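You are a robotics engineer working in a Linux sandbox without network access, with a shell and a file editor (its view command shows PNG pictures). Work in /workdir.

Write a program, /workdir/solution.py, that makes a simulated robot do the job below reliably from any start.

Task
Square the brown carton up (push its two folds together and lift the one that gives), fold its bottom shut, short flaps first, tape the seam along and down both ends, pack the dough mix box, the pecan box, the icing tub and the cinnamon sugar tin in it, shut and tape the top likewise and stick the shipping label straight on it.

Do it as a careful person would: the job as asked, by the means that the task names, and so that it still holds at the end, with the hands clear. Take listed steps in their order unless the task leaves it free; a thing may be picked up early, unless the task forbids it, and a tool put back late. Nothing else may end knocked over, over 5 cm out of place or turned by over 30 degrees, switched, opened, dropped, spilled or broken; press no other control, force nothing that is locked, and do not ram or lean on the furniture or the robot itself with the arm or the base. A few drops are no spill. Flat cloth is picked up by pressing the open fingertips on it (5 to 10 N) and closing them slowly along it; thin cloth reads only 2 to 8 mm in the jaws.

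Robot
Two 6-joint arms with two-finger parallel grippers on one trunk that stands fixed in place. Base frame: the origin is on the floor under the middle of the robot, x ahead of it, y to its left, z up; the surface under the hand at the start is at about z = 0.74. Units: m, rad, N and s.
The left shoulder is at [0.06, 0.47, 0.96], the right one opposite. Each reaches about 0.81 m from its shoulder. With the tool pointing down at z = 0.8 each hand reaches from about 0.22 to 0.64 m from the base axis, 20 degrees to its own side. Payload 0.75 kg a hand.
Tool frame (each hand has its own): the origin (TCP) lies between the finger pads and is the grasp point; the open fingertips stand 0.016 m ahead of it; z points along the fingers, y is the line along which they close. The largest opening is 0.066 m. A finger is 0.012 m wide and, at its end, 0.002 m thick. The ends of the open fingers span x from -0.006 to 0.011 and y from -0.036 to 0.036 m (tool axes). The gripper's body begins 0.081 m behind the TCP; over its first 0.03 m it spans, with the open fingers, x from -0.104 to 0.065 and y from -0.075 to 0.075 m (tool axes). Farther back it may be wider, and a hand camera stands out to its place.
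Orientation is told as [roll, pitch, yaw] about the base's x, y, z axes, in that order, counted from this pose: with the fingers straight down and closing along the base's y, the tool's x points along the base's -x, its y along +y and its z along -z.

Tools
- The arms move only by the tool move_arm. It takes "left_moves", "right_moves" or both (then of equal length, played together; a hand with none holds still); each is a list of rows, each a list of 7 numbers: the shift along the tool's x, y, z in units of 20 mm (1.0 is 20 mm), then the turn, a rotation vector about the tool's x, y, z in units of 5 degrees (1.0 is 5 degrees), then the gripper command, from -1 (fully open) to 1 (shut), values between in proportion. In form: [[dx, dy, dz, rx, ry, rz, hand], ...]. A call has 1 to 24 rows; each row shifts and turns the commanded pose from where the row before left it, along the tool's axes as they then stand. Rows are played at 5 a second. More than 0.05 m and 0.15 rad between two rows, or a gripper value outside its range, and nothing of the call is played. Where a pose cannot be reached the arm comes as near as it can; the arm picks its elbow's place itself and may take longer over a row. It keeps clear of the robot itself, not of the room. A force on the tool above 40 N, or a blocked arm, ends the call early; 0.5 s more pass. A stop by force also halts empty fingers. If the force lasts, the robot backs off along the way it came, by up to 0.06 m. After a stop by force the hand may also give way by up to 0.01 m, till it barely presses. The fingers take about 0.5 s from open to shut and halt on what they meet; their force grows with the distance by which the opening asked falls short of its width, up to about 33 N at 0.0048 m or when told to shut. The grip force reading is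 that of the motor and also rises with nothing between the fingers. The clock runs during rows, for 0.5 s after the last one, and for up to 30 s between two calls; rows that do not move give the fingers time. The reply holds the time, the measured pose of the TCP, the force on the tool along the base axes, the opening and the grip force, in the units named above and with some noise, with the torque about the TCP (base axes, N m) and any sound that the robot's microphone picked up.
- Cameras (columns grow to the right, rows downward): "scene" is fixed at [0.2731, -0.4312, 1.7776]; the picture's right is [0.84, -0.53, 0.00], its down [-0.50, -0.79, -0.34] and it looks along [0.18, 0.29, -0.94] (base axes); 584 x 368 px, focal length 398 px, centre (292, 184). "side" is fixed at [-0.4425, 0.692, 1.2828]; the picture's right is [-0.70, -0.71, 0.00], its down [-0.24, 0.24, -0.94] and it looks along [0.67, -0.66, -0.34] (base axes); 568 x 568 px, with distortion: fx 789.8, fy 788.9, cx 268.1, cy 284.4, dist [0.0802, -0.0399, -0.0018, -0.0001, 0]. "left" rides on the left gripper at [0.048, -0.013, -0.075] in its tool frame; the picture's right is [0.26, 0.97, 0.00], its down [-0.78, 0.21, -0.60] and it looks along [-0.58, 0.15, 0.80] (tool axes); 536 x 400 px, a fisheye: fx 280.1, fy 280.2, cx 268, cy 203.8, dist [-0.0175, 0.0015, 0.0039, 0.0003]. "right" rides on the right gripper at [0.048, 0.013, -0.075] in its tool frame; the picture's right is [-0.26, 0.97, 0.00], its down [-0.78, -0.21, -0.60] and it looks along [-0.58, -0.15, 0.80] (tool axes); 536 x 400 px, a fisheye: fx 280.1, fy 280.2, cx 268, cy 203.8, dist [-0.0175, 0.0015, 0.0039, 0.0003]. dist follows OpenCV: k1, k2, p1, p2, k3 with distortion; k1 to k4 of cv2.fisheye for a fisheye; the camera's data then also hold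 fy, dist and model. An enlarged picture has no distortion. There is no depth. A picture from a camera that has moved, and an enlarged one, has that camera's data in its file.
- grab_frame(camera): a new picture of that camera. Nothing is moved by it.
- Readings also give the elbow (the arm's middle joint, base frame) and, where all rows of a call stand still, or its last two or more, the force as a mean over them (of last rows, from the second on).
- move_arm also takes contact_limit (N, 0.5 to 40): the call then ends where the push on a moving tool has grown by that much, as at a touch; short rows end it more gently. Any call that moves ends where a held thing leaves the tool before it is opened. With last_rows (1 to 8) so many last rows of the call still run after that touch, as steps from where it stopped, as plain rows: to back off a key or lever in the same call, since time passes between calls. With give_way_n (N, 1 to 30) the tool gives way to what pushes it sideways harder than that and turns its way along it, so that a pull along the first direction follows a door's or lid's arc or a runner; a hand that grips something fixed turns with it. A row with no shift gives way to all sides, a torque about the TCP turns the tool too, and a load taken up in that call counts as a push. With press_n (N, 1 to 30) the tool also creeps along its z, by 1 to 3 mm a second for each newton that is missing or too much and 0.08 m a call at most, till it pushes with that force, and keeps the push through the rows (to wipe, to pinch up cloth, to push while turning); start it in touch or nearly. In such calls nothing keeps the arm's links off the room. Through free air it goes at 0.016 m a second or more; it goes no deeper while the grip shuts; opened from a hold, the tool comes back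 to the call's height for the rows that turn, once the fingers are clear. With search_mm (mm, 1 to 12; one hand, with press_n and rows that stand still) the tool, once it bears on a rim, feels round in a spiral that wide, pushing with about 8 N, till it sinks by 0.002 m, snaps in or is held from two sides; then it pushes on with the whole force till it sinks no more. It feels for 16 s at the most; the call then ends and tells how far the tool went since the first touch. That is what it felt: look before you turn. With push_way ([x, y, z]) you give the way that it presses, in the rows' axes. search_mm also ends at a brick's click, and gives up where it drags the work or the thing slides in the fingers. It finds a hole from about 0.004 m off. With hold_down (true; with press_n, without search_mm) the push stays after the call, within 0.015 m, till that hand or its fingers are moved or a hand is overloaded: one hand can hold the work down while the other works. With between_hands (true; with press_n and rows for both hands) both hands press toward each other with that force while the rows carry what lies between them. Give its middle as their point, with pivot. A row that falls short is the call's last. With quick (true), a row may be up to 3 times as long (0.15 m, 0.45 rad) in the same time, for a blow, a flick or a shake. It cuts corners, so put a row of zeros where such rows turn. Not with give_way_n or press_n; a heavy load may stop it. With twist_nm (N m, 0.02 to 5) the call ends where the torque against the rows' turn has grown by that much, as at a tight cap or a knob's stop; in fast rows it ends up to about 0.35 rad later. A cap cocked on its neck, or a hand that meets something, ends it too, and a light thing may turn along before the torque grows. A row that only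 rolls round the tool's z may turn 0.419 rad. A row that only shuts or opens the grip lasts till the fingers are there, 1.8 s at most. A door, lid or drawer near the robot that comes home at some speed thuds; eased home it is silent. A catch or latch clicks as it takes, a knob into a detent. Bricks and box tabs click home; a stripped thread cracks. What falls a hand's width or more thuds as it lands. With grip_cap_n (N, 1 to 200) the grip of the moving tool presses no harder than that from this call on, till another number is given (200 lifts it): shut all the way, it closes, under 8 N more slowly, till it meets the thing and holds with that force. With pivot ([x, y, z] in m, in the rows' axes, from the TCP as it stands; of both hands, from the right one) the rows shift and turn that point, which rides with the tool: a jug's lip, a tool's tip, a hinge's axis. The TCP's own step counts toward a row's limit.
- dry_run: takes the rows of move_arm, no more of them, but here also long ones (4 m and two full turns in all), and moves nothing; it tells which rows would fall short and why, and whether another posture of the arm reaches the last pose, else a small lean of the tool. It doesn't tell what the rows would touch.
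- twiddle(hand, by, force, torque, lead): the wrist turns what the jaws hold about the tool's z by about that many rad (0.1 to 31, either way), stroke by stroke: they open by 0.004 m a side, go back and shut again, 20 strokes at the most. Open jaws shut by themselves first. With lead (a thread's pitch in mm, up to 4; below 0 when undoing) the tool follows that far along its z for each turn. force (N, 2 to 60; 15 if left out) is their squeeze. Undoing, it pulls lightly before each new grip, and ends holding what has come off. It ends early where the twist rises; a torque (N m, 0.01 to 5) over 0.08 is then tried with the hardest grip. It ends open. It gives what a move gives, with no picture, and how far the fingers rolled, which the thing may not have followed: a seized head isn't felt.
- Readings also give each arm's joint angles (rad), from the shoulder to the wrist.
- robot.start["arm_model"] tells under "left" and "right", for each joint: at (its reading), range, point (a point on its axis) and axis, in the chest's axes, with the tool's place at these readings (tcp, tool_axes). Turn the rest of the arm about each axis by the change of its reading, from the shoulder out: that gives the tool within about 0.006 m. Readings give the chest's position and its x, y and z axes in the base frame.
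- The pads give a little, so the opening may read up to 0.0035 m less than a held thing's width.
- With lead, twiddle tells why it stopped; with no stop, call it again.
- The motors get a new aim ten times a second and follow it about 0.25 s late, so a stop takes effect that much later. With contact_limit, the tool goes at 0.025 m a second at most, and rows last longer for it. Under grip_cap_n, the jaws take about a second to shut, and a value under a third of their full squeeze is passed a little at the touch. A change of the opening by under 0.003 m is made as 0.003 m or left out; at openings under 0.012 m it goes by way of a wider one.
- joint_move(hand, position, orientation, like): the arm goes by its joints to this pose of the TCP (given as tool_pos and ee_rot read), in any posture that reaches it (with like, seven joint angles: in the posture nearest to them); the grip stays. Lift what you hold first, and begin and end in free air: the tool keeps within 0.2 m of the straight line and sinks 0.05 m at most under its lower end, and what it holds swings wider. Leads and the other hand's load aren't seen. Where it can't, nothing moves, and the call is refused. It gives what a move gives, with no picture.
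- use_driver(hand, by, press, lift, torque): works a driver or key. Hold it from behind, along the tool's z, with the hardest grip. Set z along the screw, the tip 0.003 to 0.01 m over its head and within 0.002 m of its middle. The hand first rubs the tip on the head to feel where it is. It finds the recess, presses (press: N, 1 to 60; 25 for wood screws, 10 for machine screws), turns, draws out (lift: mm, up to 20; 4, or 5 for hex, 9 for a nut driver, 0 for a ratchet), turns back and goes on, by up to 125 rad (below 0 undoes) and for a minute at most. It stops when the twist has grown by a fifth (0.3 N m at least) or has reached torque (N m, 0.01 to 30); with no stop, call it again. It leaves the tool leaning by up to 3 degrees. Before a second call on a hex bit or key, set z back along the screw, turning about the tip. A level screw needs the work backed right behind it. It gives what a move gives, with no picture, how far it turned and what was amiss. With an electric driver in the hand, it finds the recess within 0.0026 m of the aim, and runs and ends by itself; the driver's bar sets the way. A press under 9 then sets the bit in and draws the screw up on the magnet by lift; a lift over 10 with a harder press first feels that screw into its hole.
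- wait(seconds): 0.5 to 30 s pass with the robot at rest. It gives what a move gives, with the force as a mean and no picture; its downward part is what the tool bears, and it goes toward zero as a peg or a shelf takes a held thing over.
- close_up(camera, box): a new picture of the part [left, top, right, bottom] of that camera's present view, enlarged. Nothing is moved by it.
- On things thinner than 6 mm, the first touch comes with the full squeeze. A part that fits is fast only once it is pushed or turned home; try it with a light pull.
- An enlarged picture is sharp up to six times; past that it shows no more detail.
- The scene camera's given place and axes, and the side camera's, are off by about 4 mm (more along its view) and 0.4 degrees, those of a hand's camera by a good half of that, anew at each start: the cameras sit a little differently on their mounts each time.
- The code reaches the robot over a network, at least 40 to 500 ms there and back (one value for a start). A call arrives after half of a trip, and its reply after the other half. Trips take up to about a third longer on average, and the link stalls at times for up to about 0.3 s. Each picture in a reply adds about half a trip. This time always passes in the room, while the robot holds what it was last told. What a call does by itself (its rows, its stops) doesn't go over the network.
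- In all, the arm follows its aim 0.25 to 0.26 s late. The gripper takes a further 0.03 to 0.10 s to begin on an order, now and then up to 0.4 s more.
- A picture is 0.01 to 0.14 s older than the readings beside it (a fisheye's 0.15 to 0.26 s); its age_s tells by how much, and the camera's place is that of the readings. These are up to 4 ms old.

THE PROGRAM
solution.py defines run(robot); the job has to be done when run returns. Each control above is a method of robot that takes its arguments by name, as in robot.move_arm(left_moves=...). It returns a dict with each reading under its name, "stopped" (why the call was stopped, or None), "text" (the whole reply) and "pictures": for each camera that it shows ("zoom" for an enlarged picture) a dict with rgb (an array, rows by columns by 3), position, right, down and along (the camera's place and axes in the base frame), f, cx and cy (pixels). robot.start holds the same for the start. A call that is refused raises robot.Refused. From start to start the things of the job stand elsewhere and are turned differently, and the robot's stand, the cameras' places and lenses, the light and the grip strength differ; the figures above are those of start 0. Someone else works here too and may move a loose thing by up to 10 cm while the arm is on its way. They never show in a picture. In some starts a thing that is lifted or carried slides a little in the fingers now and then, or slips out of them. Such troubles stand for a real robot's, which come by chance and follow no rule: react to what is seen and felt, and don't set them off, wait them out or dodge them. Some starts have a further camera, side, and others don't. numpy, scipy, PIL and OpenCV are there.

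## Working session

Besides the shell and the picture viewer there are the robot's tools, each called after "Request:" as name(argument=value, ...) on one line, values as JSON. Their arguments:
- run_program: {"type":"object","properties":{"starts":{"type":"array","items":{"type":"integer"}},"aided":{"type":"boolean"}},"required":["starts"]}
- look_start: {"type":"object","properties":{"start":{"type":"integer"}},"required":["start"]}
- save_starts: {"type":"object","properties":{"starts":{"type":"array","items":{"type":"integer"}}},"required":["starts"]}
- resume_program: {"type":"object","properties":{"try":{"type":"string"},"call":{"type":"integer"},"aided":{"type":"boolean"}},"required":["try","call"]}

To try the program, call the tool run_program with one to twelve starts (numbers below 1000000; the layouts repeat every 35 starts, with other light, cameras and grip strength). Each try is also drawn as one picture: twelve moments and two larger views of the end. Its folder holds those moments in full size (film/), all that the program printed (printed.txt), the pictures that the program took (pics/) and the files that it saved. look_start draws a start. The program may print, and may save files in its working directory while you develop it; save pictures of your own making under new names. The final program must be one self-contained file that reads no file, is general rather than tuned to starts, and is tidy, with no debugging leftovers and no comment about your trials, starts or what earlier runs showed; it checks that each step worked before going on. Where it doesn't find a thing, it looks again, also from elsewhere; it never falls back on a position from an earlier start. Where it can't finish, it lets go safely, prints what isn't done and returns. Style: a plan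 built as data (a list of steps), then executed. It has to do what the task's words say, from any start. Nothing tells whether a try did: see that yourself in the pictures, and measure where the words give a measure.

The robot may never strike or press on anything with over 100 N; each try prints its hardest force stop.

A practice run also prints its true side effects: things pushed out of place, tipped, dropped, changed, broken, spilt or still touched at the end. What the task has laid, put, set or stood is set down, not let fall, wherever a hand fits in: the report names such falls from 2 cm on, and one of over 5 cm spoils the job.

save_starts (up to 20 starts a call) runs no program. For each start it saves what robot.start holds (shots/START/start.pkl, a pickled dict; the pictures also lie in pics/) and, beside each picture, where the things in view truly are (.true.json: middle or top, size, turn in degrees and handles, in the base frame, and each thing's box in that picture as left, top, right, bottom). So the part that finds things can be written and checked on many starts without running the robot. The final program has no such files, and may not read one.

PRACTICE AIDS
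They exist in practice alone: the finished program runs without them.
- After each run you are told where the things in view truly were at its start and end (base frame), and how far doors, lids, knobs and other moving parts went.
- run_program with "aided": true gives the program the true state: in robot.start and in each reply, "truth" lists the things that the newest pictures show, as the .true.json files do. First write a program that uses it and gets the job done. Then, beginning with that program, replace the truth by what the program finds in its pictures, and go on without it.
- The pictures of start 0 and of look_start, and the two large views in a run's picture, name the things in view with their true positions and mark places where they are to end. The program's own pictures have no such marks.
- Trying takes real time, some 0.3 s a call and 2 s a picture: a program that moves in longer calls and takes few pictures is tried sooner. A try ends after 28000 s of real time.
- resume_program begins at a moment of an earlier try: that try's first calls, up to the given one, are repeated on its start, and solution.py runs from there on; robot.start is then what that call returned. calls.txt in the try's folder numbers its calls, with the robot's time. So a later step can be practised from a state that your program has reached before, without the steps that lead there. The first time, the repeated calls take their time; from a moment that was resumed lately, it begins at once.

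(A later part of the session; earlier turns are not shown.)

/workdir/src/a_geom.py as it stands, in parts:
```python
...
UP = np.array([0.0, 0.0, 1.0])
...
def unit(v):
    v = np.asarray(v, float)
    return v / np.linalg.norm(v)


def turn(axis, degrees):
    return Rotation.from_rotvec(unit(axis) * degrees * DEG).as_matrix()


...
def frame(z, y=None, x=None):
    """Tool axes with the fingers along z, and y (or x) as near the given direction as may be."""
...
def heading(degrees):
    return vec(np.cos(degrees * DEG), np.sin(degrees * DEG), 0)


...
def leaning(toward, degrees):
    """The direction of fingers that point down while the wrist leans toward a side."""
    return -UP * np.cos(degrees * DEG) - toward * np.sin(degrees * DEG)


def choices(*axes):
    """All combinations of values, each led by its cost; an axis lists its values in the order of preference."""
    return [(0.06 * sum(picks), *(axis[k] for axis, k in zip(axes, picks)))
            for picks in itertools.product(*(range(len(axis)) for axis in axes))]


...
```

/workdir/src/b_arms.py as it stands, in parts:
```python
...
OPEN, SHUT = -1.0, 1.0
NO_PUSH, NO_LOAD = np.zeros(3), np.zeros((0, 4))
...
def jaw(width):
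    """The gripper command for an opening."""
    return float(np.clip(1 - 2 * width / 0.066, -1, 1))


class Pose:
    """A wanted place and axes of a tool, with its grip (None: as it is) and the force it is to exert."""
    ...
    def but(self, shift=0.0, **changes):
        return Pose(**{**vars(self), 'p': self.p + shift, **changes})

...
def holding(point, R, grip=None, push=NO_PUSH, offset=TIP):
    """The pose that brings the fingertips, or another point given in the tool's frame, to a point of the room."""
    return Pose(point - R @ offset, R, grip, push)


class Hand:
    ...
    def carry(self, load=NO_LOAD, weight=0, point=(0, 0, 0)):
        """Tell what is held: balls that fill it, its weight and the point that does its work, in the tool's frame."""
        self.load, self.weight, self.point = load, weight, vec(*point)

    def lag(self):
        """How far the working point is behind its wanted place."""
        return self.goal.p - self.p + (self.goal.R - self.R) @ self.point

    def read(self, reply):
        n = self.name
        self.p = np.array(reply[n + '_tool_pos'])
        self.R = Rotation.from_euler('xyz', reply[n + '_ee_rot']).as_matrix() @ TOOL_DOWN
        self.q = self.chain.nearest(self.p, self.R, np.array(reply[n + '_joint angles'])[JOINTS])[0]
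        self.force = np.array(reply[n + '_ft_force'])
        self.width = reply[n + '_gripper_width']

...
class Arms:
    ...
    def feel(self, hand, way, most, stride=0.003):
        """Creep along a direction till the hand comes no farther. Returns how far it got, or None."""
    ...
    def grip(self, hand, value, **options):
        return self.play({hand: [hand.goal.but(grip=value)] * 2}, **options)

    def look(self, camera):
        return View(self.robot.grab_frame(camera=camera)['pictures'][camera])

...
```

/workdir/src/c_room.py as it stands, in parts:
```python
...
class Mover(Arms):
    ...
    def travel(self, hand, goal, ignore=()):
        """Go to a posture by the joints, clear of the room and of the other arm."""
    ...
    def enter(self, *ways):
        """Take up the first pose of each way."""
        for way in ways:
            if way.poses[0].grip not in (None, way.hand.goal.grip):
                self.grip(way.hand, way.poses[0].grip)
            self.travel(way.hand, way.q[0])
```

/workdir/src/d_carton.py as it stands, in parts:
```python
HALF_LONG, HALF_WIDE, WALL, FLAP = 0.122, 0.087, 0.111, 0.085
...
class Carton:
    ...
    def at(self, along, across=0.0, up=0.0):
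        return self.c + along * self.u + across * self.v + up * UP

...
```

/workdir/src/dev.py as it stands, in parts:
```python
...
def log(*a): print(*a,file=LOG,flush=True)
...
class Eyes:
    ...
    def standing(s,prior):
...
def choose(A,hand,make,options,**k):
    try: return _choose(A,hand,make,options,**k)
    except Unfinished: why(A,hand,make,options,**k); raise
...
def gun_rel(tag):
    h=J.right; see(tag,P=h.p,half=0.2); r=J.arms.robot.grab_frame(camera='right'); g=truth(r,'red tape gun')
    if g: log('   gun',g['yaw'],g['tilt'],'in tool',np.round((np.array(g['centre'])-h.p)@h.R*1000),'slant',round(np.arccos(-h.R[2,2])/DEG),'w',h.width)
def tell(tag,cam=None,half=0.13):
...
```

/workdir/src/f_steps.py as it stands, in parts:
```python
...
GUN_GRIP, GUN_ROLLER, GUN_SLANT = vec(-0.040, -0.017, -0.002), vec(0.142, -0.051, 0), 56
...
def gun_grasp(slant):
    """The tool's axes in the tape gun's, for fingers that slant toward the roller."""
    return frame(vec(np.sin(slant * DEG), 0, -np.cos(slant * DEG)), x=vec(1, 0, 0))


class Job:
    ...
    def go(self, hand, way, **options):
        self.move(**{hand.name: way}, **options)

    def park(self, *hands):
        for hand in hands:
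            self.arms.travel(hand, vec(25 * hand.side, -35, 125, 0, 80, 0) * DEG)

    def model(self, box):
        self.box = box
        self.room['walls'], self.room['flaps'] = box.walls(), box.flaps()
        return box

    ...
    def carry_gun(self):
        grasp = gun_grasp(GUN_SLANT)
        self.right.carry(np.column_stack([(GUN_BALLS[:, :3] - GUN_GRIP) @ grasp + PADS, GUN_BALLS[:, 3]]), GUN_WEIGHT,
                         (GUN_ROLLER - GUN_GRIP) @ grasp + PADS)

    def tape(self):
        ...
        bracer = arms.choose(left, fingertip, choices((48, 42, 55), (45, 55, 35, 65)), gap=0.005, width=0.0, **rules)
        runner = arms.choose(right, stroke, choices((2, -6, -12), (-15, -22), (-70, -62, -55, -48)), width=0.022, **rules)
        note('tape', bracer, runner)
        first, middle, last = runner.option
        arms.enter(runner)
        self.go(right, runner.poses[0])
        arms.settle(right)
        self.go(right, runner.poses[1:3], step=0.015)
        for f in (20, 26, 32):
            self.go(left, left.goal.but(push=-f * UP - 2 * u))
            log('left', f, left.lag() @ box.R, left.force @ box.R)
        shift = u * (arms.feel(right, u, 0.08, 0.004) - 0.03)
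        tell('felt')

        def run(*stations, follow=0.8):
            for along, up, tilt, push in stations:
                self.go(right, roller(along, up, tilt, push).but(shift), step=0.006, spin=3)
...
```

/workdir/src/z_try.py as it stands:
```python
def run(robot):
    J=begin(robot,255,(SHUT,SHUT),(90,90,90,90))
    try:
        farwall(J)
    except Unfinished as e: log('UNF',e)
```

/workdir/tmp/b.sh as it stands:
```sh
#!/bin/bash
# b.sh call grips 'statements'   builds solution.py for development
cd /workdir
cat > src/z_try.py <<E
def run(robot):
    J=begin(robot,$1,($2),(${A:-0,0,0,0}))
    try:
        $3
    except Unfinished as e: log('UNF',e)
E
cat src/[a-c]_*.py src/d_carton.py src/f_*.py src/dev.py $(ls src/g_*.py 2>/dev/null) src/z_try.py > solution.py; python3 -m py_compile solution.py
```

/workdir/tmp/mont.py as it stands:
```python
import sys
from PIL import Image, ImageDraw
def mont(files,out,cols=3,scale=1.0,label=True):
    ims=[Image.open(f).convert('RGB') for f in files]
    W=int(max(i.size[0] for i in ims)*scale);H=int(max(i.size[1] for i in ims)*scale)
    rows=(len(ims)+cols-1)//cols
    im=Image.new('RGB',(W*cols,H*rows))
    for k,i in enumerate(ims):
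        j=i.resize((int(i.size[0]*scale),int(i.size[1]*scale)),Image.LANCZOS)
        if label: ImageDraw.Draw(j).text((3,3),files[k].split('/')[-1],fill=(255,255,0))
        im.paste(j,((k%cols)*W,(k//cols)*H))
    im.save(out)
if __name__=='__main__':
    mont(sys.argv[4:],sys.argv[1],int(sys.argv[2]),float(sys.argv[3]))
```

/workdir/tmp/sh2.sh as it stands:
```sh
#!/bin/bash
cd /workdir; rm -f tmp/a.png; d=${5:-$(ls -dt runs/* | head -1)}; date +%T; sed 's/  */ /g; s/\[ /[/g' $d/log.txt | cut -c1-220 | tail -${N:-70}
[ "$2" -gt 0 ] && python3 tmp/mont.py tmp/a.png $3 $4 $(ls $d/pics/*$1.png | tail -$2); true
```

```bash
cd /workdir && N=72 tmp/sh2.sh zoom 3 3 0.75 | sed 's/GUN[^ ]*//'
```

```text
16:26:57
 box [0.4314 -0.1989 0.937 ] 58 [89.9, 89.9, 90.2, 90.1] top 0.937
left [0.0071 -0.0029 -0.0016] [1.177 0.3804 18.5 ]
felt #277 vuz[-2 116 -19] lag[2 -1 7] w22.4 BOX389,-275,881/y-32/t90 Fb90  Kb90 lb90 lw92 rb90
0.136 -0.012 #278 vuz[-2 116 -19] lag[2 -1 7] w22.4 
0.136 -0.012 #279 vuz[-2 116 -19] lag[2 0 7] w22.4 
0.136 -0.012 #280 vuz[-2 116 -19] lag[2 0 7] w22.4 
0.136 -0.012 #281 vuz[-2 116 -19] lag[2 0 7] w22.4 
0.136 -0.012 #282 vuz[-2 115 -19] lag[2 0 7] w22.4 
0.136 -0.012 #283 vuz[-2 115 -19] lag[2 0 7] w22.4 
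pressed #284 vuz[-2 115 -19] lag[2 0 7] w22.4 
0.136 -0.016 #285 vuz[-2 115 -24] lag[2 0 8] w22.4 
0.136 -0.021 #286 vuz[-2 115 -28] lag[2 0 7] w22.4 
0.136 -0.026 #287 vuz[-1 115 -33] lag[1 0 7] w22.4 
0.136 -0.031 #288 vuz[-2 115 -38] lag[2 0 7] w22.4 
0.136 -0.036 #289 vuz[-1 115 -43] lag[1 0 7] w22.4 
0.136 -0.041 #290 vuz[-2 114 -49] lag[2 0 8] w22.4 
0.136 -0.046 #291 vuz[-1 114 -54] lag[1 0 8] w22.4 
0.136 -0.051 #292 vuz[-1 114 -58] lag[1 0 7] w22.4 
0.136 -0.056 #293 vuz[-2 114 -63] lag[2 0 7] w22.4 
down #294 vuz[-2 114 -63] lag[2 0 7] w22.4 
0.166 -0.060 #295 vuz[-4 146 -65] lag[4 -2 5] w22.4 
0.196 -0.060 #296 vuz[-4 174 -67] lag[4 -1 7] w22.4 
0.226 -0.060 #297 vuz[-3 203 -65] lag[3 1 5] w22.4 
0.226 0.060 #299 vuz[-4 206 52] lag[4 -2 8] w22.4 
off #300 vuz[-4 206 52] lag[4 -2 8] w22.4 
```

View /workdir/tmp/a.png

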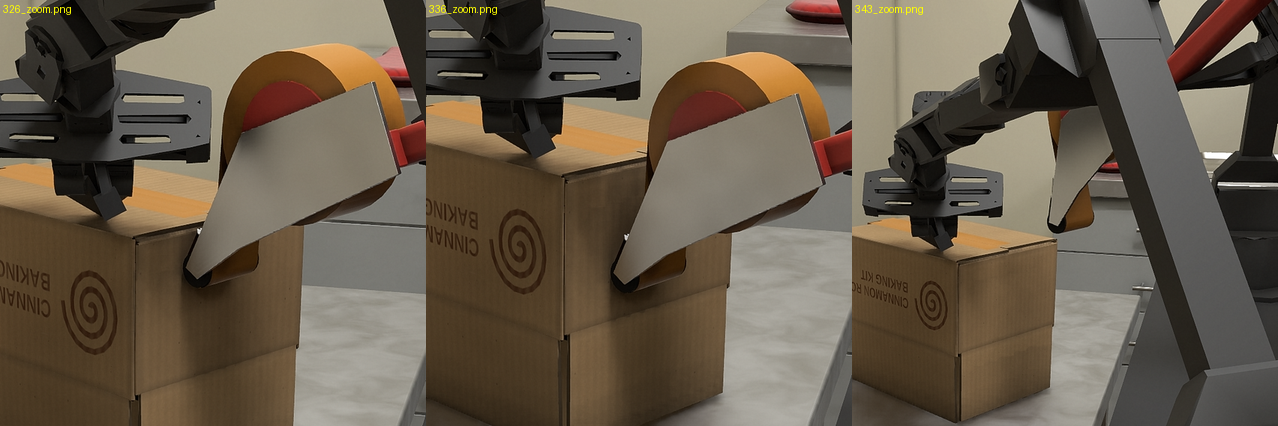

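```bash
cd /workdir && grep -o '^[^ ]* [^ ]* [^ ]* *vuz\[[^]]*\]\|GUN[^ ]*' runs/068_start24/log.txt | head -8; grep GUN runs/067_start24/log.txt | sed 's/  */ /g; s/lag[^]]*]//' | tail -24 | head -14; ls runs/068_start24/pics | tail -4; python3 - <<'E'
import json,glob
for f in sorted(glob.glob('/workdir/runs/068_start24/pics/*zoom*.json'))[-3:]:
    print(f, open(f).read()[:300].replace('\n',''))
E
python3 -c "
from PIL import Image
a=Image.open('/workdir/runs/068_start24/pics/336_zoom.png').crop((170,240,400,430)).resize((920,760),Image.LANCZOS); a.save('/workdir/tmp/a.png')"
```

```text
felt #277 vuz[ -2 116 -19]
GUN11,247,76/t89
0.136 -0.012 #278 vuz[ -2 116 -19]
0.136 -0.012 #279 vuz[ -2 116 -19]
0.136 -0.012 #280 vuz[ -2 116 -19]
0.136 -0.012 #281 vuz[ -2 116 -19]
0.136 -0.012 #282 vuz[ -2 115 -19]
0.136 -0.012 #283 vuz[ -2 115 -19]
0.091 0.014 #226 vuz[ -5 109 -2]  w21.9 GUN9,179,145/t90
0.098 0.014 #227 vuz[ -4 117 -3]  w21.9 GUN10,191,143/t90
0.105 0.014 #228 vuz[ -4 134 -8]  w21.9 GUN9,206,138/t90
dropped #229 vuz[ -4 134 -8]  w21.9 GUN8,207,133/t91
0.105 0.000 #230 vuz[ -2 122 -22]  w22.1 GUN11,206,114/t91
0.105 0.000 #231 vuz[ -1 119 -23]  w22.4 GUN11,215,105/t91
0.105 0.000 #232 vuz[ -3 116 -25]  w22.7 GUN11,224,94/t90
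0.105 0.000 #233 vuz[ -1 116 -26]  w22.7 GUN12,225,93/t90
0.105 0.004 #235 vuz[ 0 116 -23]  w22.7 BOX384,-271,881/y-33/t90 GUN13,223,96/t91
0.105 0.008 #236 vuz[ 0 116 -19]  w22.7 GUN13,223,100/t91
0.105 0.012 #237 vuz[ 1 116 -16]  w22.7 GUN13,223,104/t91
0.105 0.000 #239 vuz[ -1 111 -25]  w22.7 BOX389,-274,881/y-32/t90 GUN13,239,75/t90
0.105 -0.010 #240 vuz[ 1 110 -34]  w22.7 GUN14,239,65/t90
0.105 -0.020 #241 vuz[ 1 110 -44]  w22.7 GUN14,239,55/t90
336_zoom.json
336_zoom.png
343_zoom.json
343_zoom.png
/workdir/runs/068_start24/pics/326_zoom.json {"position": [0.1018, 0.9102, 1.1754], "right": [-0.959, -0.2834, 0.0], "down": [-0.0948, 0.3207, -0.9424], "along": [0.2671, -0.9038, -0.3344], "f": 2098.2, "cx": 138.2, "cy": 561.5, "age_s": 0.03}
/workdir/runs/068_start24/pics/336_zoom.json {"position": [0.1018, 0.9102, 1.1754], "right": [-0.959, -0.2834, 0.0], "down": [-0.0948, 0.3207, -0.9424], "along": [0.2671, -0.9038, -0.3344], "f": 2120.7, "cx": 142.1, "cy": 481.7, "age_s": 0.039}
/workdir/runs/068_start24/pics/343_zoom.json {"position": [0.1018, 0.9102, 1.1754], "right": [-0.959, -0.2834, 0.0], "down": [-0.0948, 0.3207, -0.9424], "along": [0.2671, -0.9038, -0.3344], "f": 1230.5, "cx": 116.8, "cy": 492.1, "age_s": 0.042}
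```

View /workdir/tmp/a.png

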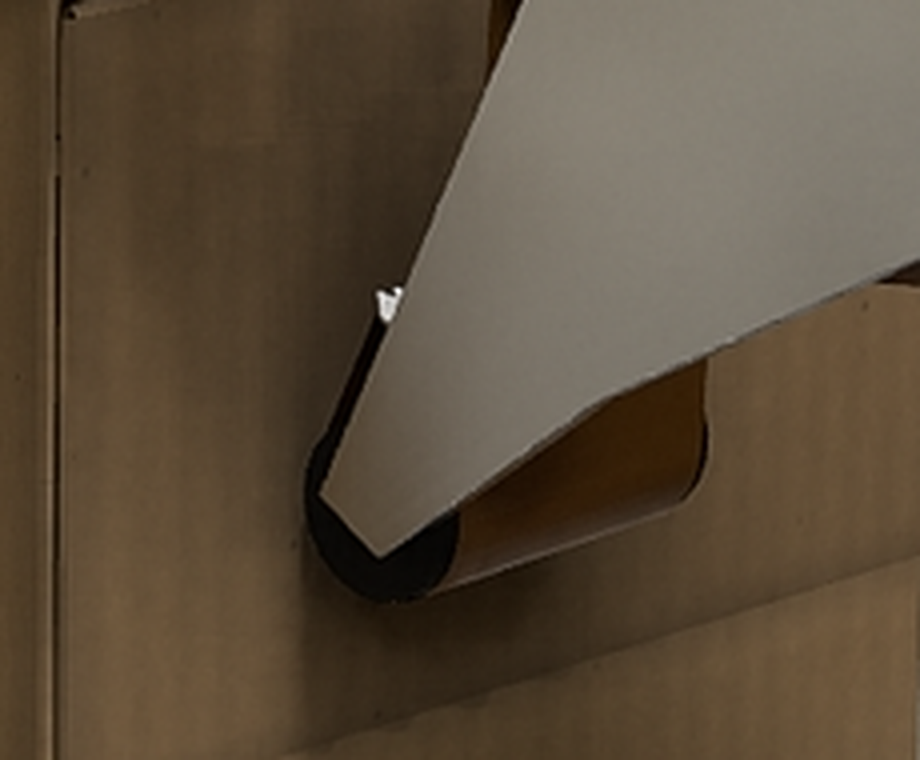

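```bash
cd /workdir && cat > src/g_exp.py <<'E'
def sector(self):
    arms, left, right = self.arms, self.left, self.right
    box = self.model(self.eyes.standing(self.box))
    u, v, end = box.u, box.v, HALF_LONG + 0.014
    def roller(along, up, tilt, push=NO_PUSH):
        R = frame(-v, x=turn(v, tilt) @ -UP) @ gun_grasp(GUN_SLANT)
        return holding(box.at(along, 0, up), R, SHUT, push, right.point)
    t=heading(box.facing+45); R=frame(leaning(t,48),x=t)
    arms.enter(arms.choose(right,lambda: [roller(-0.09,0.035,-10)],[(0,)],ignore=('flaps','walls'),width=0.022))
    shift=np.zeros(3)
    def run(*stations, follow=0.8):
        for along, up, tilt, push in stations:
            self.go(right, roller(along, up, tilt, push).but(shift), step=0.006, spin=3)
            tell('%.3f %.3f %d' % (along, up, tilt))
            if follow: shift[:] -= follow * unit(push) * (unit(push) @ right.lag())
    run(*[(a,0.014,-10,-20*UP) for a in (-0.09,-0.09,-0.08,-0.07,-0.06,-0.05,-0.04,-0.03,-0.02)])
    self.go(left, left.goal.but(0.05 * UP, push=NO_PUSH), step=0.015); arms.grip(left, SHUT)
    self.go(left,[holding(box.at(0.06,0.064,0.04),R,SHUT),holding(box.at(0.06,0.064,-0.003),R,SHUT,-45*UP)],step=0.01)
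    run(*[(a,0.014,t,-20*UP) for a,t in zip(np.arange(-0.01,0.075,0.01),(0,10,18,22,26,28,30,30,30))])
    tell('pos','scene',0.2)
    run(*[(a,0.014,t,-20*UP) for a,t in zip(np.arange(0.075,0.1,0.005),(10,-10,-20,-20,-20))])
    for along in np.arange(0.1,0.16,0.004):
        run((along,0.014,-20,-20*UP),follow=0)
        if right.lag()[2]>0.005: break
    tell('drop','side',0.12)
    shift[:] -= (right.lag() @ u + 0.008) * u
    run(*[(along,up,t,-8*u) for up,t in ((0.014,-30),(0.012,-40),(0.01,-50),(0.008,-60),(0.004,-65),(0,-70),(-0.004,-70),(-0.008,-70),(-0.012,-70),(-0.02,-70),(-0.03,-70),(-0.04,-70))])
    tell('down','side',0.15)
    run((along+0.03,-0.06,-70,NO_PUSH),(along+0.06,-0.06,-60,NO_PUSH),(along+0.1,-0.06,-60,NO_PUSH),(along+0.1,0.06,-50,NO_PUSH),follow=0)
    tell('off','side',0.24); tell('off','scene',0.24)
E
A=90,90,90,90 tmp/b.sh 137 '"hold",SHUT' 'J.model(J.eyes.standing(J.box)); J.fetch_gun(); sector(J)'
```

```text
(no output)
```

Request:
resume_program(try="055_start24", call=137, aided=true)

```text
start 24: the program ran to its end; ended at 285 s after 87 calls; force stops 0; side effects: kit carton back bottom is still touched; tape gun is still touched; picture: runs/069_start24/film.png
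truly, at the start (base frame, m): brown carton middle [0.382, -0.01, 0.742], turned -92.0 degrees; dough mix box middle [0.395, 0.377, 0.779], turned -72.0 degrees; brown carton inside top [0.332, -0.008, 0.828], turned -92.0 degrees; pecan box middle [0.33, 0.262, 0.771], turned -72.0 degrees; icing tub middle [0.302, 0.378, 0.774], turned -75.0 degrees; cinnamon sugar tin middle [0.424, 0.265, 0.78], turned -75.0 degrees; shipping label middle [0.524, 0.175, 0.815], turned -99.0 degrees; brown carton left wall middle [0.383, 0.026, 0.749], turned to 2.0 degrees (shut 90.0, open 0.0); brown carton left bottom flap middle [0.288, 0.029, 0.749], turned to 0.0 degrees (shut 90.0, open 0.0); brown carton front bottom flap middle [0.283, -0.006, 0.742], turned to 0.0 degrees (shut 90.0, open 0.0); packing board middle [0.361, 0.323, 0.742], turned -75.0 degrees; brown carton back wall middle [0.375, -0.179, 0.752], turned to 178.0 degrees (shut 90.0, open 0.0); brown carton back bottom flap middle [0.277, -0.176, 0.752], turned to 0.0 degrees (shut 90.0, open 0.0); brown carton left top flap middle [0.478, 0.022, 0.749], turned to 0.0 degrees (shut 90.0, open 0.0); brown carton front top flap middle [0.481, -0.013, 0.742], turned to 0.0 degrees (shut 90.0, open 0.0); brown carton back top flap middle [0.474, -0.183, 0.752], turned to 0.0 degrees (shut 90.0, open 0.0)
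truly, at the end (base frame, m): brown carton middle [0.382, -0.273, 0.881], turned -33.0 degrees; dough mix box middle [0.395, 0.377, 0.779], turned -72.0 degrees; brown carton inside top [0.429, -0.2, 0.931], turned -33.0 degrees; pecan box middle [0.33, 0.262, 0.771], turned -72.0 degrees; icing tub middle [0.302, 0.378, 0.774], turned -75.0 degrees; cinnamon sugar tin middle [0.424, 0.265, 0.78], turned -75.0 degrees; shipping label middle [0.524, 0.175, 0.815], turned -99.0 degrees; brown carton back bottom flap middle [0.447, -0.16, 0.937], turned to 90.2 degrees (shut 90.0, open 0.0); red tape gun middle [0.361, -0.153, 1.119], turned -38.0 degrees; brown carton left bottom flap middle [0.361, -0.155, 0.933], turned to 90.0 degrees (shut 90.0, open 0.0); brown carton back wall middle [0.47, -0.123, 0.881], turned to 87.9 degrees (shut 90.0, open 0.0); brown carton left wall middle [0.324, -0.133, 0.881], turned to 92.1 degrees (shut 90.0, open 0.0); brown carton front bottom flap middle [0.405, -0.237, 0.937], turned to 89.9 degrees (shut 90.0, open 0.0); brown carton right bottom flap middle [0.492, -0.242, 0.933], turned to 90.0 degrees (shut 90.0, open 0.0); brown carton back top flap middle [0.47, -0.124, 0.783], turned to 0.5 degrees (shut 90.0, open 0.0); brown carton left top flap middle [0.324, -0.133, 0.786], turned to -0.0 degrees (shut 90.0, open 0.0)
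truly, parts that move: brown carton left wall turns from 90 (shut) to 0 (open) degrees: 2 at the start, 2 to 92.1 on the way, 92.1 at the end; brown carton left bottom flap turns from 90 (shut) to 0 (open) degrees: 0 at the start, 0 to 90 on the way, 90 at the end; brown carton front bottom flap turns from 90 (shut) to 0 (open) degrees: 0 at the start, 0 to 90.3 on the way, 89.9 at the end; brown carton back wall turns from 90 (shut) to 0 (open) degrees: 178 at the start, 87.9 to 178 on the way, 87.9 at the end; brown carton back bottom flap turns from 90 (shut) to 0 (open) degrees: 0 at the start, 0 to 90.3 on the way, 90.2 at the end; brown carton left top flap turns from 90 (shut) to 0 (open) degrees: 0 at the start, 0 to 0 on the way, -0 at the end; brown carton front top flap turns from 90 (shut) to 0 (open) degrees: 0 at the start, 0 to 0.3 on the way, 0.3 at the end; brown carton back top flap turns from 90 (shut) to 0 (open) degrees: 0 at the start, -1.1 to 3.2 on the way, 0.5 at the end
```

```bash
cd /workdir && N=60 tmp/sh2.sh zoom 5 3 0.75 | sed 's/lag.-\?[0-9]* /lag[/; s/vuz.-\?[0-9]* /[/; s/#[0-9]*//; s#/t[0-9]*##'
```

```text
16:31:10
 box [0.4287 -0.1957 0.937 ] 57 [89.8, 89.8, 90.0, 89.3] top 0.937
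gun r (-14, -6, 15) m1.64 q[1 9 126 -19 35 -145]
 box [0.4287 -0.1958 0.937 ] 57 [89.9, 89.9, 90.2, 89.5] top 0.937
-0.090 0.014 -10  [-87 14] lag[-3 0] w21.6 *rip BOX384,-270,881/y-33 Fb90 GUN3,-115,163/t89 Kb90 lb90 lw92 rb90
-0.090 0.014 -10  [-87 14] lag[-3 0] w21.6 GUN3,-115,163
-0.080 0.014 -10  [-84 13] lag[4 1] w21.6 BOX384,-271,881/y-33 GUN1,-111,163/t89
-0.070 0.014 -10  [-76 13] lag[6 0] w21.6 GUN-0,-102,163
-0.060 0.014 -10  [-68 12] lag[8 0] w21.6 *rip GUN0,-93,163
-0.050 0.014 -10  [-59 12] lag[9 0] w21.6 GUN1,-83,163
-0.040 0.014 -10  [-48 12] lag[8 0] w21.6 *rip GUN2,-73,163
-0.030 0.014 -10  [-38 12] lag[8 0] w21.6 GUN3,-62,163
-0.020 0.014 -10  [-28 12] lag[8 0] w21.6 *rip GUN2,-52,163
-0.010 0.014 0  [-22 17] lag[12 -5] w21.6 GUN1,-71,159 Kt3
0.000 0.014 10  [-8 20] lag[8 -4] w21.9 *rip GUN1,-81,148
0.010 0.014 18  [3 20] lag[7 -1] w22.1 *rip GUN-0,-87,134
0.020 0.014 22  [13 20] lag[7 0] w22.1 GUN0,-84,127
0.030 0.014 26  [23 19] lag[7 1] w22.4 *rip GUN1,-81,117
0.040 0.014 28  [36 17] lag[4 2] w22.7 *rip GUN-0,-72,110
0.050 0.014 30  [43 17] lag[7 0] w22.7 GUN-1,-67,108
0.060 0.014 30  [54 18] lag[6 0] w22.7 *rip GUN-1,-56,108
0.070 0.014 30  [63 18] lag[7 0] w22.7 GUN-2,-47,108
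pos  [63 18] lag[7 0] w22.7 
0.075 0.014 10  [71 14] lag[4 3] w22.7 BOX384,-270,881/y-33 GUN1,-1,142/t90
0.080 0.014 -10  [82 10] lag[-2 5] w21.9 *rip GUN4,57,162
0.085 0.014 -20  [89 6] lag[-4 5] w21.6 GUN5,91,164
0.090 0.014 -20  [91 5] lag[-1 2] w21.6 GUN5,94,163
0.095 0.014 -20  [92 5] lag[3 1] w21.6 GUN4,97,163
0.100 0.014 -20  [98 5] lag[2 0] w21.6 GUN3,102,163
0.104 0.014 -20  [99 4] lag[5 1] w21.6 GUN4,104,163
0.108 0.014 -20  [100 4] lag[8 1] w21.6 GUN5,106,163
0.112 0.014 -20  [105 4] lag[7 1] w21.6 GUN6,111,163
0.116 0.014 -20  [110 4] lag[6 1] w21.6 *rip GUN6,116,163
0.120 0.014 -20  [114 4] lag[6 1] w21.6 GUN6,120,163
0.124 0.014 -20  [118 3] lag[6 1] w21.6 GUN5,124,163
0.128 0.014 -20  [123 4] lag[5 1] w21.6 GUN7,129,163
0.132 0.014 -20  [127 4] lag[5 1] w21.6 GUN7,133,163
0.136 0.014 -20  [142 -2] lag[-6 7] w21.6 GUN7,143,157
drop  [142 -2] lag[-6 7] w21.6 GUN7,144,156
0.136 0.014 -30  [107 5] lag[27 0] w21.9 GUN8,145,160
0.136 0.012 -40  [86 4] lag[26 -1] w21.9 GUN10,151,153
0.136 0.010 -50  [65 4] lag[26 -4] w21.9 *snap GUN12,156,141
0.136 0.008 -60  [47 4] lag[24 -5] w21.6 GUN12,161,124
0.136 0.004 -65  [28 2] lag[24 -8] w21.6 GUN12,153,113
0.136 0.000 -70  [8 1] lag[25 -10] w21.6 *rip GUN13,144,99
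0.136 -0.004 -70  [-12 -1] lag[24 -12] w21.6 *rip GUN12,126,97
0.136 -0.008 -70  [-29 -3] lag[23 -14] w21.9 *rip GUN12,110,94
0.136 -0.012 -70  [-49 -6] lag[24 -15] w21.9 *rip GUN13,91,92
0.136 -0.020 -70  [-69 -13] lag[25 -16] w22.7 *rip GUN13,72,86
0.136 -0.030 -70  [-89 -13] lag[25 -27] w22.7 GUN15,56,81
0.136 -0.040 -70  [-110 -13] lag[26 -36] w23.0 GUN18,37,77
down  [-110 -13] lag[26 -36] w23.0 
0.166 -0.060 -70  [-91 -34] lag[16 -36] w27.3 *rip BOX383,-273,881/y-33 GUN21,58,59/t67
0.196 -0.060 -60  [-63 -38] lag[18 -31] w28.1 BOX381,-275,881/y-33 GUN17,63,82/t66
0.236 -0.060 -60  [-34 -40] lag[29 -30] w28.6 GUN15,93,81
0.236 0.060 -50  [-2 42] lag[-3 9] w21.6 *snap, rip BOX382,-273,881/y-33 GUN-1,80,182/t86
off  [-2 42] lag[-3 9] w21.6 
off  [-2 42] lag[-3 9] w21.6 
```

View /workdir/tmp/a.png

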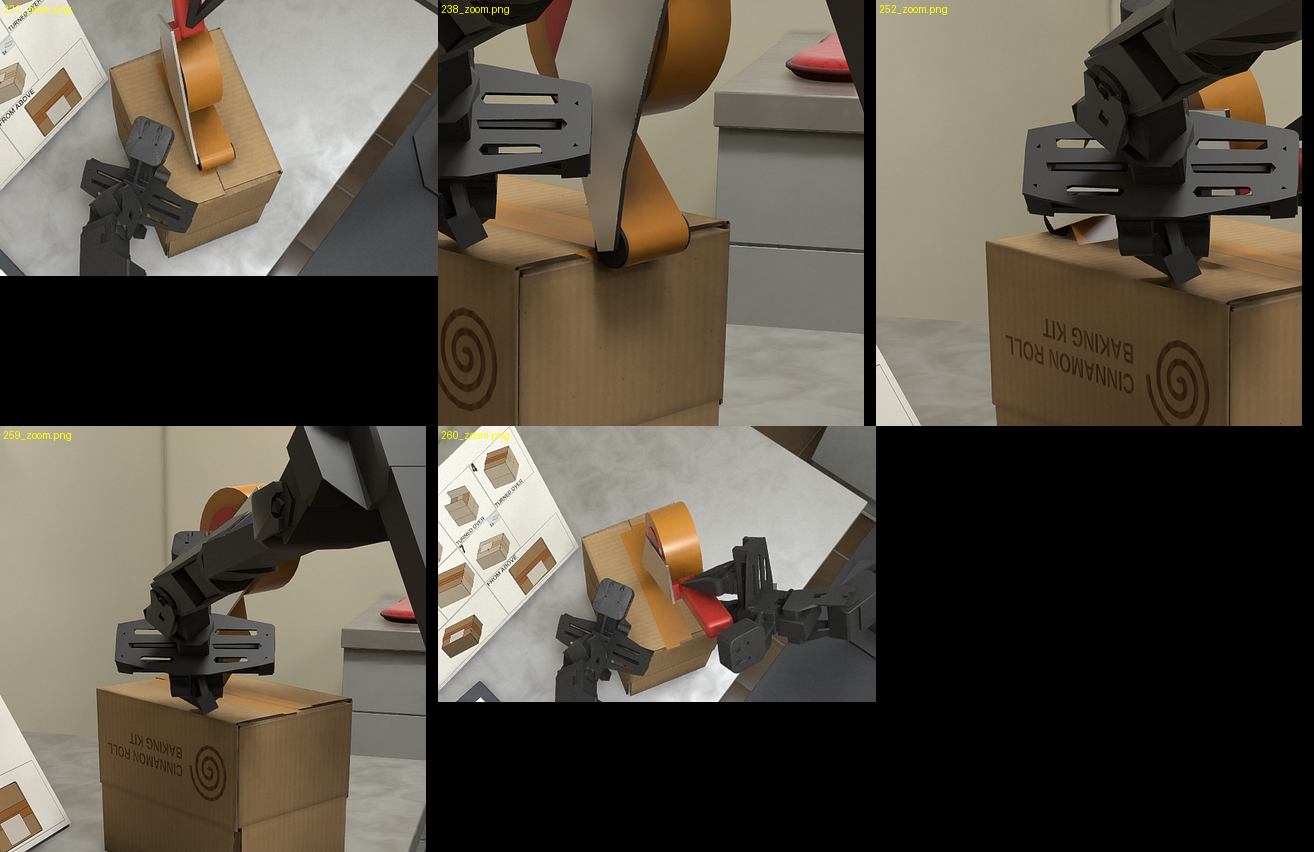

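```bash
cd /workdir && cat > src/g_exp.py <<'E'
def farwall(self):
    arms, left, right = self.arms, self.left, self.right
    box = self.model(self.eyes.standing(self.box)); self.carry_gun()
    u, v, end = box.u, box.v, HALF_LONG + 0.014
    def roller(along, up, tilt, push=NO_PUSH):
        R = frame(-v, x=turn(v, tilt) @ -UP) @ gun_grasp(GUN_SLANT)
        return holding(box.at(along, 0, up), R, SHUT, push, right.point)
    t=heading(box.facing+45); R=frame(leaning(t,48),x=t)
    self.go(left,[holding(box.at(0.06,0.064,0.03),R,SHUT),holding(box.at(0.06,0.064,-0.003),R,SHUT,-20*UP)],step=0.01)
    for f in (30,40,50,60,70):
        self.go(left,left.goal.but(push=-f*UP+2*u)); log('left',f, left.lag() @ box.R, left.force @ box.R)
    self.go(right,[roller(end+0.03,0.03,-72),roller(end+0.03,0.002,-72)])
    shift=u*(0.03-arms.feel(right,-u,0.08,0.004)); tell('felt')
    def run(*stations, follow=0.8):
        for along, up, tilt, push in stations:
            self.go(right, roller(along, up, tilt, push).but(shift), step=0.006, spin=3)
            tell('%.3f %.3f %s' % (np.linalg.norm(push), up, np.round(right.force@box.R)))
            if follow: shift[:] -= follow * unit(push) * (unit(push) @ right.lag())
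    run(*[(end,0.002,-72,-f*u) for f in (2,4,6,8,10,11,12,13,14,15,16)])
    tell('pressed','side',0.15)
    run(*[(end,up,-72,-14*u) for up in np.arange(-0.004,-0.05,-0.007)])
    tell('down','side',0.15)
    run((end+0.03,-0.06,-70,NO_PUSH),(end+0.06,-0.06,-60,NO_PUSH),(end+0.09,-0.06,-60,NO_PUSH),(end+0.09,0.06,-50,NO_PUSH),follow=0)
    tell('off','side',0.24)
E
A=90,90,90,90 tmp/b.sh 255 'SHUT,SHUT' 'farwall(J)'
```

```text
(no output)
```

Request:
resume_program(try="067_start24", call=255, aided=true)

```text
start 24: the program ran to its end; ended at 360 s after 53 calls; force stops 0; side effects: kit carton back bottom is still touched; tape gun is still touched; picture: runs/070_start24/film.png
truly, at the start (base frame, m): brown carton middle [0.382, -0.01, 0.742], turned -92.0 degrees; dough mix box middle [0.395, 0.377, 0.779], turned -72.0 degrees; brown carton inside top [0.332, -0.008, 0.828], turned -92.0 degrees; pecan box middle [0.33, 0.262, 0.771], turned -72.0 degrees; icing tub middle [0.302, 0.378, 0.774], turned -75.0 degrees; cinnamon sugar tin middle [0.424, 0.265, 0.78], turned -75.0 degrees; shipping label middle [0.524, 0.175, 0.815], turned -99.0 degrees; brown carton left wall middle [0.383, 0.026, 0.749], turned to 2.0 degrees (shut 90.0, open 0.0); brown carton left bottom flap middle [0.288, 0.029, 0.749], turned to 0.0 degrees (shut 90.0, open 0.0); brown carton front bottom flap middle [0.283, -0.006, 0.742], turned to 0.0 degrees (shut 90.0, open 0.0); packing board middle [0.361, 0.323, 0.742], turned -75.0 degrees; brown carton back wall middle [0.375, -0.179, 0.752], turned to 178.0 degrees (shut 90.0, open 0.0); brown carton back bottom flap middle [0.277, -0.176, 0.752], turned to 0.0 degrees (shut 90.0, open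 0.0); brown carton left top flap middle [0.478, 0.022, 0.749], turned to 0.0 degrees (shut 90.0, open 0.0); brown carton front top flap middle [0.481, -0.013, 0.742], turned to 0.0 degrees (shut 90.0, open 0.0); brown carton back top flap middle [0.474, -0.183, 0.752], turned to 0.0 degrees (shut 90.0, open 0.0)
truly, at the end (base frame, m): brown carton middle [0.419, -0.287, 0.882], turned -28.0 degrees; dough mix box middle [0.395, 0.377, 0.779], turned -72.0 degrees; brown carton inside top [0.46, -0.211, 0.931], turned -28.0 degrees; pecan box middle [0.33, 0.262, 0.771], turned -72.0 degrees; icing tub middle [0.302, 0.378, 0.774], turned -75.0 degrees; cinnamon sugar tin middle [0.424, 0.265, 0.78], turned -75.0 degrees; shipping label middle [0.524, 0.175, 0.815], turned -99.0 degrees; brown carton left bottom flap middle [0.389, -0.17, 0.933], turned to 90.0 degrees (shut 90.0, open 0.0); red tape gun middle [0.212, -0.049, 1.126], turned -28.0 degrees; brown carton back bottom flap middle [0.475, -0.169, 0.937], turned to 90.3 degrees (shut 90.0, open 0.0); brown carton left wall middle [0.35, -0.151, 0.881], turned to 92.1 degrees (shut 90.0, open 0.0); brown carton back wall middle [0.496, -0.131, 0.881], turned to 87.9 degrees (shut 90.0, open 0.0); brown carton front bottom flap middle [0.439, -0.249, 0.937], turned to 90.0 degrees (shut 90.0, open 0.0); brown carton left top flap middle [0.35, -0.151, 0.786], turned to -0.0 degrees (shut 90.0, open 0.0); brown carton back top flap middle [0.494, -0.133, 0.783], turned to 3.1 degrees (shut 90.0, open 0.0); brown carton right wall middle [0.565, -0.267, 0.881], turned to 92.1 degrees (shut 90.0, open 0.0)
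truly, parts that move: brown carton left wall turns from 90 (shut) to 0 (open) degrees: 2 at the start, 2 to 92.1 on the way, 92.1 at the end; brown carton left bottom flap turns from 90 (shut) to 0 (open) degrees: 0 at the start, 0 to 90 on the way, 90 at the end; brown carton front bottom flap turns from 90 (shut) to 0 (open) degrees: 0 at the start, 0 to 90.1 on the way, 90 at the end; brown carton back wall turns from 90 (shut) to 0 (open) degrees: 178 at the start, 87.9 to 178 on the way, 87.9 at the end; brown carton back bottom flap turns from 90 (shut) to 0 (open) degrees: 0 at the start, 0 to 90.3 on the way, 90.3 at the end; brown carton left top flap turns from 90 (shut) to 0 (open) degrees: 0 at the start, 0 to 0 on the way, -0 at the end; brown carton front top flap turns from 90 (shut) to 0 (open) degrees: 0 at the start, 0 to 0 on the way, 0 at the end; brown carton back top flap turns from 90 (shut) to 0 (open) degrees: 0 at the start, 0 to 3.1 on the way, 3.1 at the end
```

```bash
cd /workdir && N=60 tmp/sh2.sh zoom 3 3 0.7 | sed 's/lag.-\?[0-9]* /lag[/; s/vuz.-\?[0-9]* /[/; s/#[0-9]*//; s#/t[0-9]*##'
```

```text
16:34:19
 box [0.4314 -0.1989 0.937 ] 58 [89.9, 89.9, 90.2, 90.1] top 0.937
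left 30 [0.0054 -0.0022 -0.0017] [-0.2466 -2.6285 14.3 ]
left 40 [0.0052 -0.002 -0.0017] [-1.172 -5.6804 18.4 ]
left 50 [0.0054 -0.0023 -0.0016] [-1.5963 -5.9449 21.1 ]
left 60 [0.0054 -0.0027 -0.0016] [3.4861 8.7731 22.9 ]
left 70 [0.005 -0.0023 -0.0016] [-3.9034 -12.4509 28.5 ]
felt  [116 -4] lag[-1 6] w22.4 BOX389,-275,881/y-32 Fb90 GUN10,248,91/t89 Kb90 lb90 lw92 rb90
2.000 0.002 [-9. -7. -5.]  [116 -5] lag[-1 7] w22.4 GUN11,249,91
4.000 0.002 [-7. -5. -3.]  [116 -4] lag[0 6] w22.4 GUN11,248,91
6.000 0.002 [-6. -2. -3.]  [116 -5] lag[0 7] w22.4 GUN11,248,90
8.000 0.002 [-5. 4. -4.]  [116 -5] lag[0 7] w22.4 
10.000 0.002 [-4. 7. -3.]  [116 -6] lag[0 8] w22.4 GUN11,247,90
11.000 0.002 [2. 13. -4.]  [115 -7] lag[1 9] w22.7 BOX390,-274,881/y-32 GUN13,245,89/t89
12.000 0.002 [7. 18. -5.]  [115 -7] lag[0 9] w22.7 
13.000 0.002 [5. 16. -5.]  [114 -9] lag[0 11] w22.7 GUN13,245,87
14.000 0.002 [9. 20. -7.]  [105 -10] lag[9 12] w22.7 BOX401,-280,881/y-30 GUN13,236,87/t89
15.000 0.002 [9. 20. -8.]  [104 -10] lag[3 12] w22.7 BOX401,-279,881/y-30 GUN13,235,88/t90 Kt3
16.000 0.002 [9. 17. -7.]  [92 -9] lag[13 11] w22.7 BOX416,-286,881/y-29 GUN13,222,88/t90
pressed  [92 -9] lag[13 11] w22.7 
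14.000 -0.004 [8. 19. -6.]  [90 -12] lag[5 8] w22.7 BOX418,-287,881/y-28 GUN12,220,84/t89
14.000 -0.011 [-1. 13. 1.]  [89 -19] lag[2 8] w22.7 GUN13,219,78
14.000 -0.018 [-1. 13. 2.]  [89 -25] lag[1 7] w22.7 GUN13,219,71
14.000 -0.025 [-2. 14. 2.]  [88 -32] lag[1 7] w22.7 GUN13,219,64
14.000 -0.032 [-0. 14. 0.]  [88 -40] lag[0 8] w22.7 BOX419,-287,881/y-28 GUN13,219,56/t90
14.000 -0.039 [-2. 13. 2.]  [88 -45] lag[1 6] w22.7 GUN13,219,51
14.000 -0.046 [-1. 13. 2.]  [87 -53] lag[0 7] w22.7 GUN12,218,43
down  [87 -53] lag[0 7] w22.7 
0.000 -0.060 [-9. -8. -3.]  [118 -65] lag[-1 5] w22.7 BOX419,-287,882/y-28 GUN10,248,31/t88
0.000 -0.060 [0. 1. -10.]  [149 -66] lag[-1 6] w22.7 GUN10,260,50
0.000 -0.060 [-9. -10. -4.]  [179 -64] lag[-1 4] w22.7 GUN9,290,52
0.000 0.060 [1. 1. -11.]  [181 54] lag[-3 6] w22.7 GUN11,266,189
off  [181 54] lag[-3 6] w22.7 
```

View /workdir/tmp/a.png

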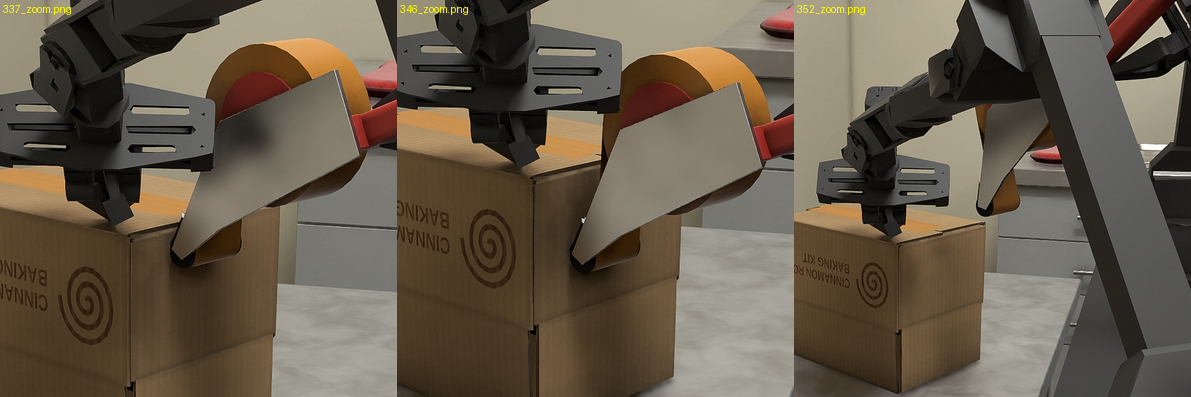

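```bash
cd /workdir && rm src/g_exp.py && python3 - <<'E'
s=open('src/f_steps.py').read()
a=s.index("        for f in (20, 26, 32):")
s=s[:a]+'''        self.go(left, left.goal.but(push=-40 * UP - 2 * u))
        shift = u * (arms.feel(right, u, 0.08, 0.004) - 0.03)
        tell('felt')

        def run(*stations, follow=0.8):
            for along, up, tilt, push in stations:
                self.go(right, roller(along, up, tilt, push).but(shift), step=0.006, spin=3)
                tell('%.3f %.3f' % (along, up))
                if follow:
                    shift[:] -= follow * unit(push) * (unit(push) @ right.lag())

        run(*[(-end, up, first, 8 * u) for up in (-0.055, -0.055, -0.045, -0.035, -0.025, -0.012, 0)])
        run((-end + 0.004, 0.018, first, 4 * u), (-end + 0.016, 0.019, first, NO_PUSH), follow=0)
        top = [(along, 0.014, np.interp(along, (-end, -0.04, 0.1), (first, middle, -30)), -20 * UP) for along in np.arange(-0.12, 0.075, 0.02)]
        run(top[0], *top[:5])
        self.go(left, left.goal.but(0.05 * UP, push=NO_PUSH), step=0.015)
        arms.grip(left, SHUT)
        self.go(left, bracer.poses, step=0.015)
        run(*top[5:])
        self.go(left, bracer.poses[-1].but(-0.003 * UP, push=-45 * UP + 2 * u), step=0.005)
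        for along in np.arange(0.07, 0.17, 0.006):
            run((along, 0.014, -30, -20 * UP), follow=0)
            if right.lag()[2] > 0.005:
                break
            shift[2] -= 0.5 * right.lag()[2]
        tell('dropped', 'side', 0.12)
        run((along, 0.008, -40, -10 * UP - 2 * u), (along, 0.004, -50, -4 * UP - 4 * u), (along, 0.002, -60, -7 * u), follow=0)
        tell('wall', 'side', 0.12)
        run(*[(along, up, last, -9 * u) for up in (0.002, 0.002, -0.004, -0.01, -0.02, -0.03, -0.04, -0.05)], follow=0.5)
        tell('down', 'side', 0.2)
        run((along + 0.02, -0.05, last, NO_PUSH), (along + 0.06, -0.055, -55, NO_PUSH), (along + 0.09, -0.06, -55, NO_PUSH), (along + 0.13, -0.06, -55, NO_PUSH), (along + 0.11, 0.06, -50, NO_PUSH), follow=0)
        self.go(left, bracer.poses[0].but(0.05 * UP), step=0.015)
        tell('off', 'side', 0.24)

    def return_gun(self):
        arms, hand, way = self.arms, self.right, self.gun_way
        self.park(self.left)
        arms.travel(hand, way.q[3])
        gun_rel('over')
        self.go(hand, way.poses[2], step=0.01)
        gun_rel('4')
        self.go(hand, way.poses[1].but(0.003 * UP, grip=SHUT), step=0.005)
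        gun_rel('down')
        hand.carry()
        arms.grip(hand, jaw(0.05))
        self.go(hand, way.poses[0], step=0.01)
        gun_rel('free')
        box = self.box
        arms.grip(hand, OPEN)
        arms.enter(arms.choose(hand, lambda k, a: [Pose(box.at(-0.25, -0.05, 0.06), frame(leaning(turn(UP, k) @ -box.u, a), x=box.u))], choices((0, -30, -60), (20, 10, 30))))
        arms.look('right')
'''
open('src/f_steps.py','w').write(s)
E
A=90,90,90,90 tmp/b.sh 137 '"hold",SHUT' 'J.model(J.eyes.standing(J.box)); J.fetch_gun(); J.tape(); J.return_gun()'
```

```text
(no output)
```

Request:
resume_program(try="055_start24", call=137, aided=true)

```text
start 24: the program ran to its end; ended at 327 s after 124 calls; force stops 0; side effects: none; picture: runs/071_start24/film.png
truly, at the start (base frame, m): brown carton middle [0.382, -0.01, 0.742], turned -92.0 degrees; dough mix box middle [0.395, 0.377, 0.779], turned -72.0 degrees; brown carton inside top [0.332, -0.008, 0.828], turned -92.0 degrees; pecan box middle [0.33, 0.262, 0.771], turned -72.0 degrees; icing tub middle [0.302, 0.378, 0.774], turned -75.0 degrees; cinnamon sugar tin middle [0.424, 0.265, 0.78], turned -75.0 degrees; shipping label middle [0.524, 0.175, 0.815], turned -99.0 degrees; brown carton left wall middle [0.383, 0.026, 0.749], turned to 2.0 degrees (shut 90.0, open 0.0); brown carton left bottom flap middle [0.288, 0.029, 0.749], turned to 0.0 degrees (shut 90.0, open 0.0); brown carton front bottom flap middle [0.283, -0.006, 0.742], turned to 0.0 degrees (shut 90.0, open 0.0); packing board middle [0.361, 0.323, 0.742], turned -75.0 degrees; brown carton back wall middle [0.375, -0.179, 0.752], turned to 178.0 degrees (shut 90.0, open 0.0); brown carton back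 bottom flap middle [0.277, -0.176, 0.752], turned to 0.0 degrees (shut 90.0, open 0.0); brown carton left top flap middle [0.478, 0.022, 0.749], turned to 0.0 degrees (shut 90.0, open 0.0); brown carton front top flap middle [0.481, -0.013, 0.742], turned to 0.0 degrees (shut 90.0, open 0.0); brown carton back top flap middle [0.474, -0.183, 0.752], turned to 0.0 degrees (shut 90.0, open 0.0)
truly, at the end (base frame, m): brown carton middle [0.384, -0.272, 0.881], turned -33.0 degrees; dough mix box middle [0.395, 0.377, 0.779], turned -72.0 degrees; brown carton inside top [0.43, -0.199, 0.931], turned -33.0 degrees; pecan box middle [0.33, 0.262, 0.771], turned -72.0 degrees; icing tub middle [0.302, 0.378, 0.774], turned -75.0 degrees; cinnamon sugar tin middle [0.424, 0.265, 0.78], turned -75.0 degrees; shipping label middle [0.524, 0.175, 0.815], turned -99.0 degrees; brown carton right wall middle [0.53, -0.262, 0.881], turned to 92.1 degrees (shut 90.0, open 0.0); brown carton right bottom flap middle [0.493, -0.241, 0.933], turned to 89.9 degrees (shut 90.0, open 0.0); brown carton right top flap middle [0.53, -0.262, 0.787], turned to 0.0 degrees (shut 90.0, open 0.0); brown carton front bottom flap middle [0.407, -0.235, 0.937], turned to 90.2 degrees (shut 90.0, open 0.0); brown carton back bottom flap middle [0.448, -0.158, 0.937], turned to 90.2 degrees (shut 90.0, open 0.0); red tape gun middle [0.474, -0.496, 0.769], turned -16.0 degrees; brown carton back wall middle [0.471, -0.122, 0.881], turned to 87.9 degrees (shut 90.0, open 0.0); brown carton front top flap middle [0.384, -0.271, 0.783], turned to 1.1 degrees (shut 90.0, open 0.0); packing board middle [0.361, 0.323, 0.742], turned -75.0 degrees
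truly, parts that move: brown carton left wall turns from 90 (shut) to 0 (open) degrees: 2 at the start, 2 to 92.1 on the way, 92.1 at the end; brown carton left bottom flap turns from 90 (shut) to 0 (open) degrees: 0 at the start, 0 to 90 on the way, 89.9 at the end; brown carton front bottom flap turns from 90 (shut) to 0 (open) degrees: 0 at the start, 0 to 90.3 on the way, 90.2 at the end; brown carton back wall turns from 90 (shut) to 0 (open) degrees: 178 at the start, 87.9 to 178 on the way, 87.9 at the end; brown carton back bottom flap turns from 90 (shut) to 0 (open) degrees: 0 at the start, 0 to 90.3 on the way, 90.2 at the end; brown carton left top flap turns from 90 (shut) to 0 (open) degrees: 0 at the start, 0 to 0 on the way, -0 at the end; brown carton front top flap turns from 90 (shut) to 0 (open) degrees: 0 at the start, 0 to 1.2 on the way, 1.1 at the end; brown carton back top flap turns from 90 (shut) to 0 (open) degrees: 0 at the start, 0 to 1.9 on the way, 1.9 at the end
```

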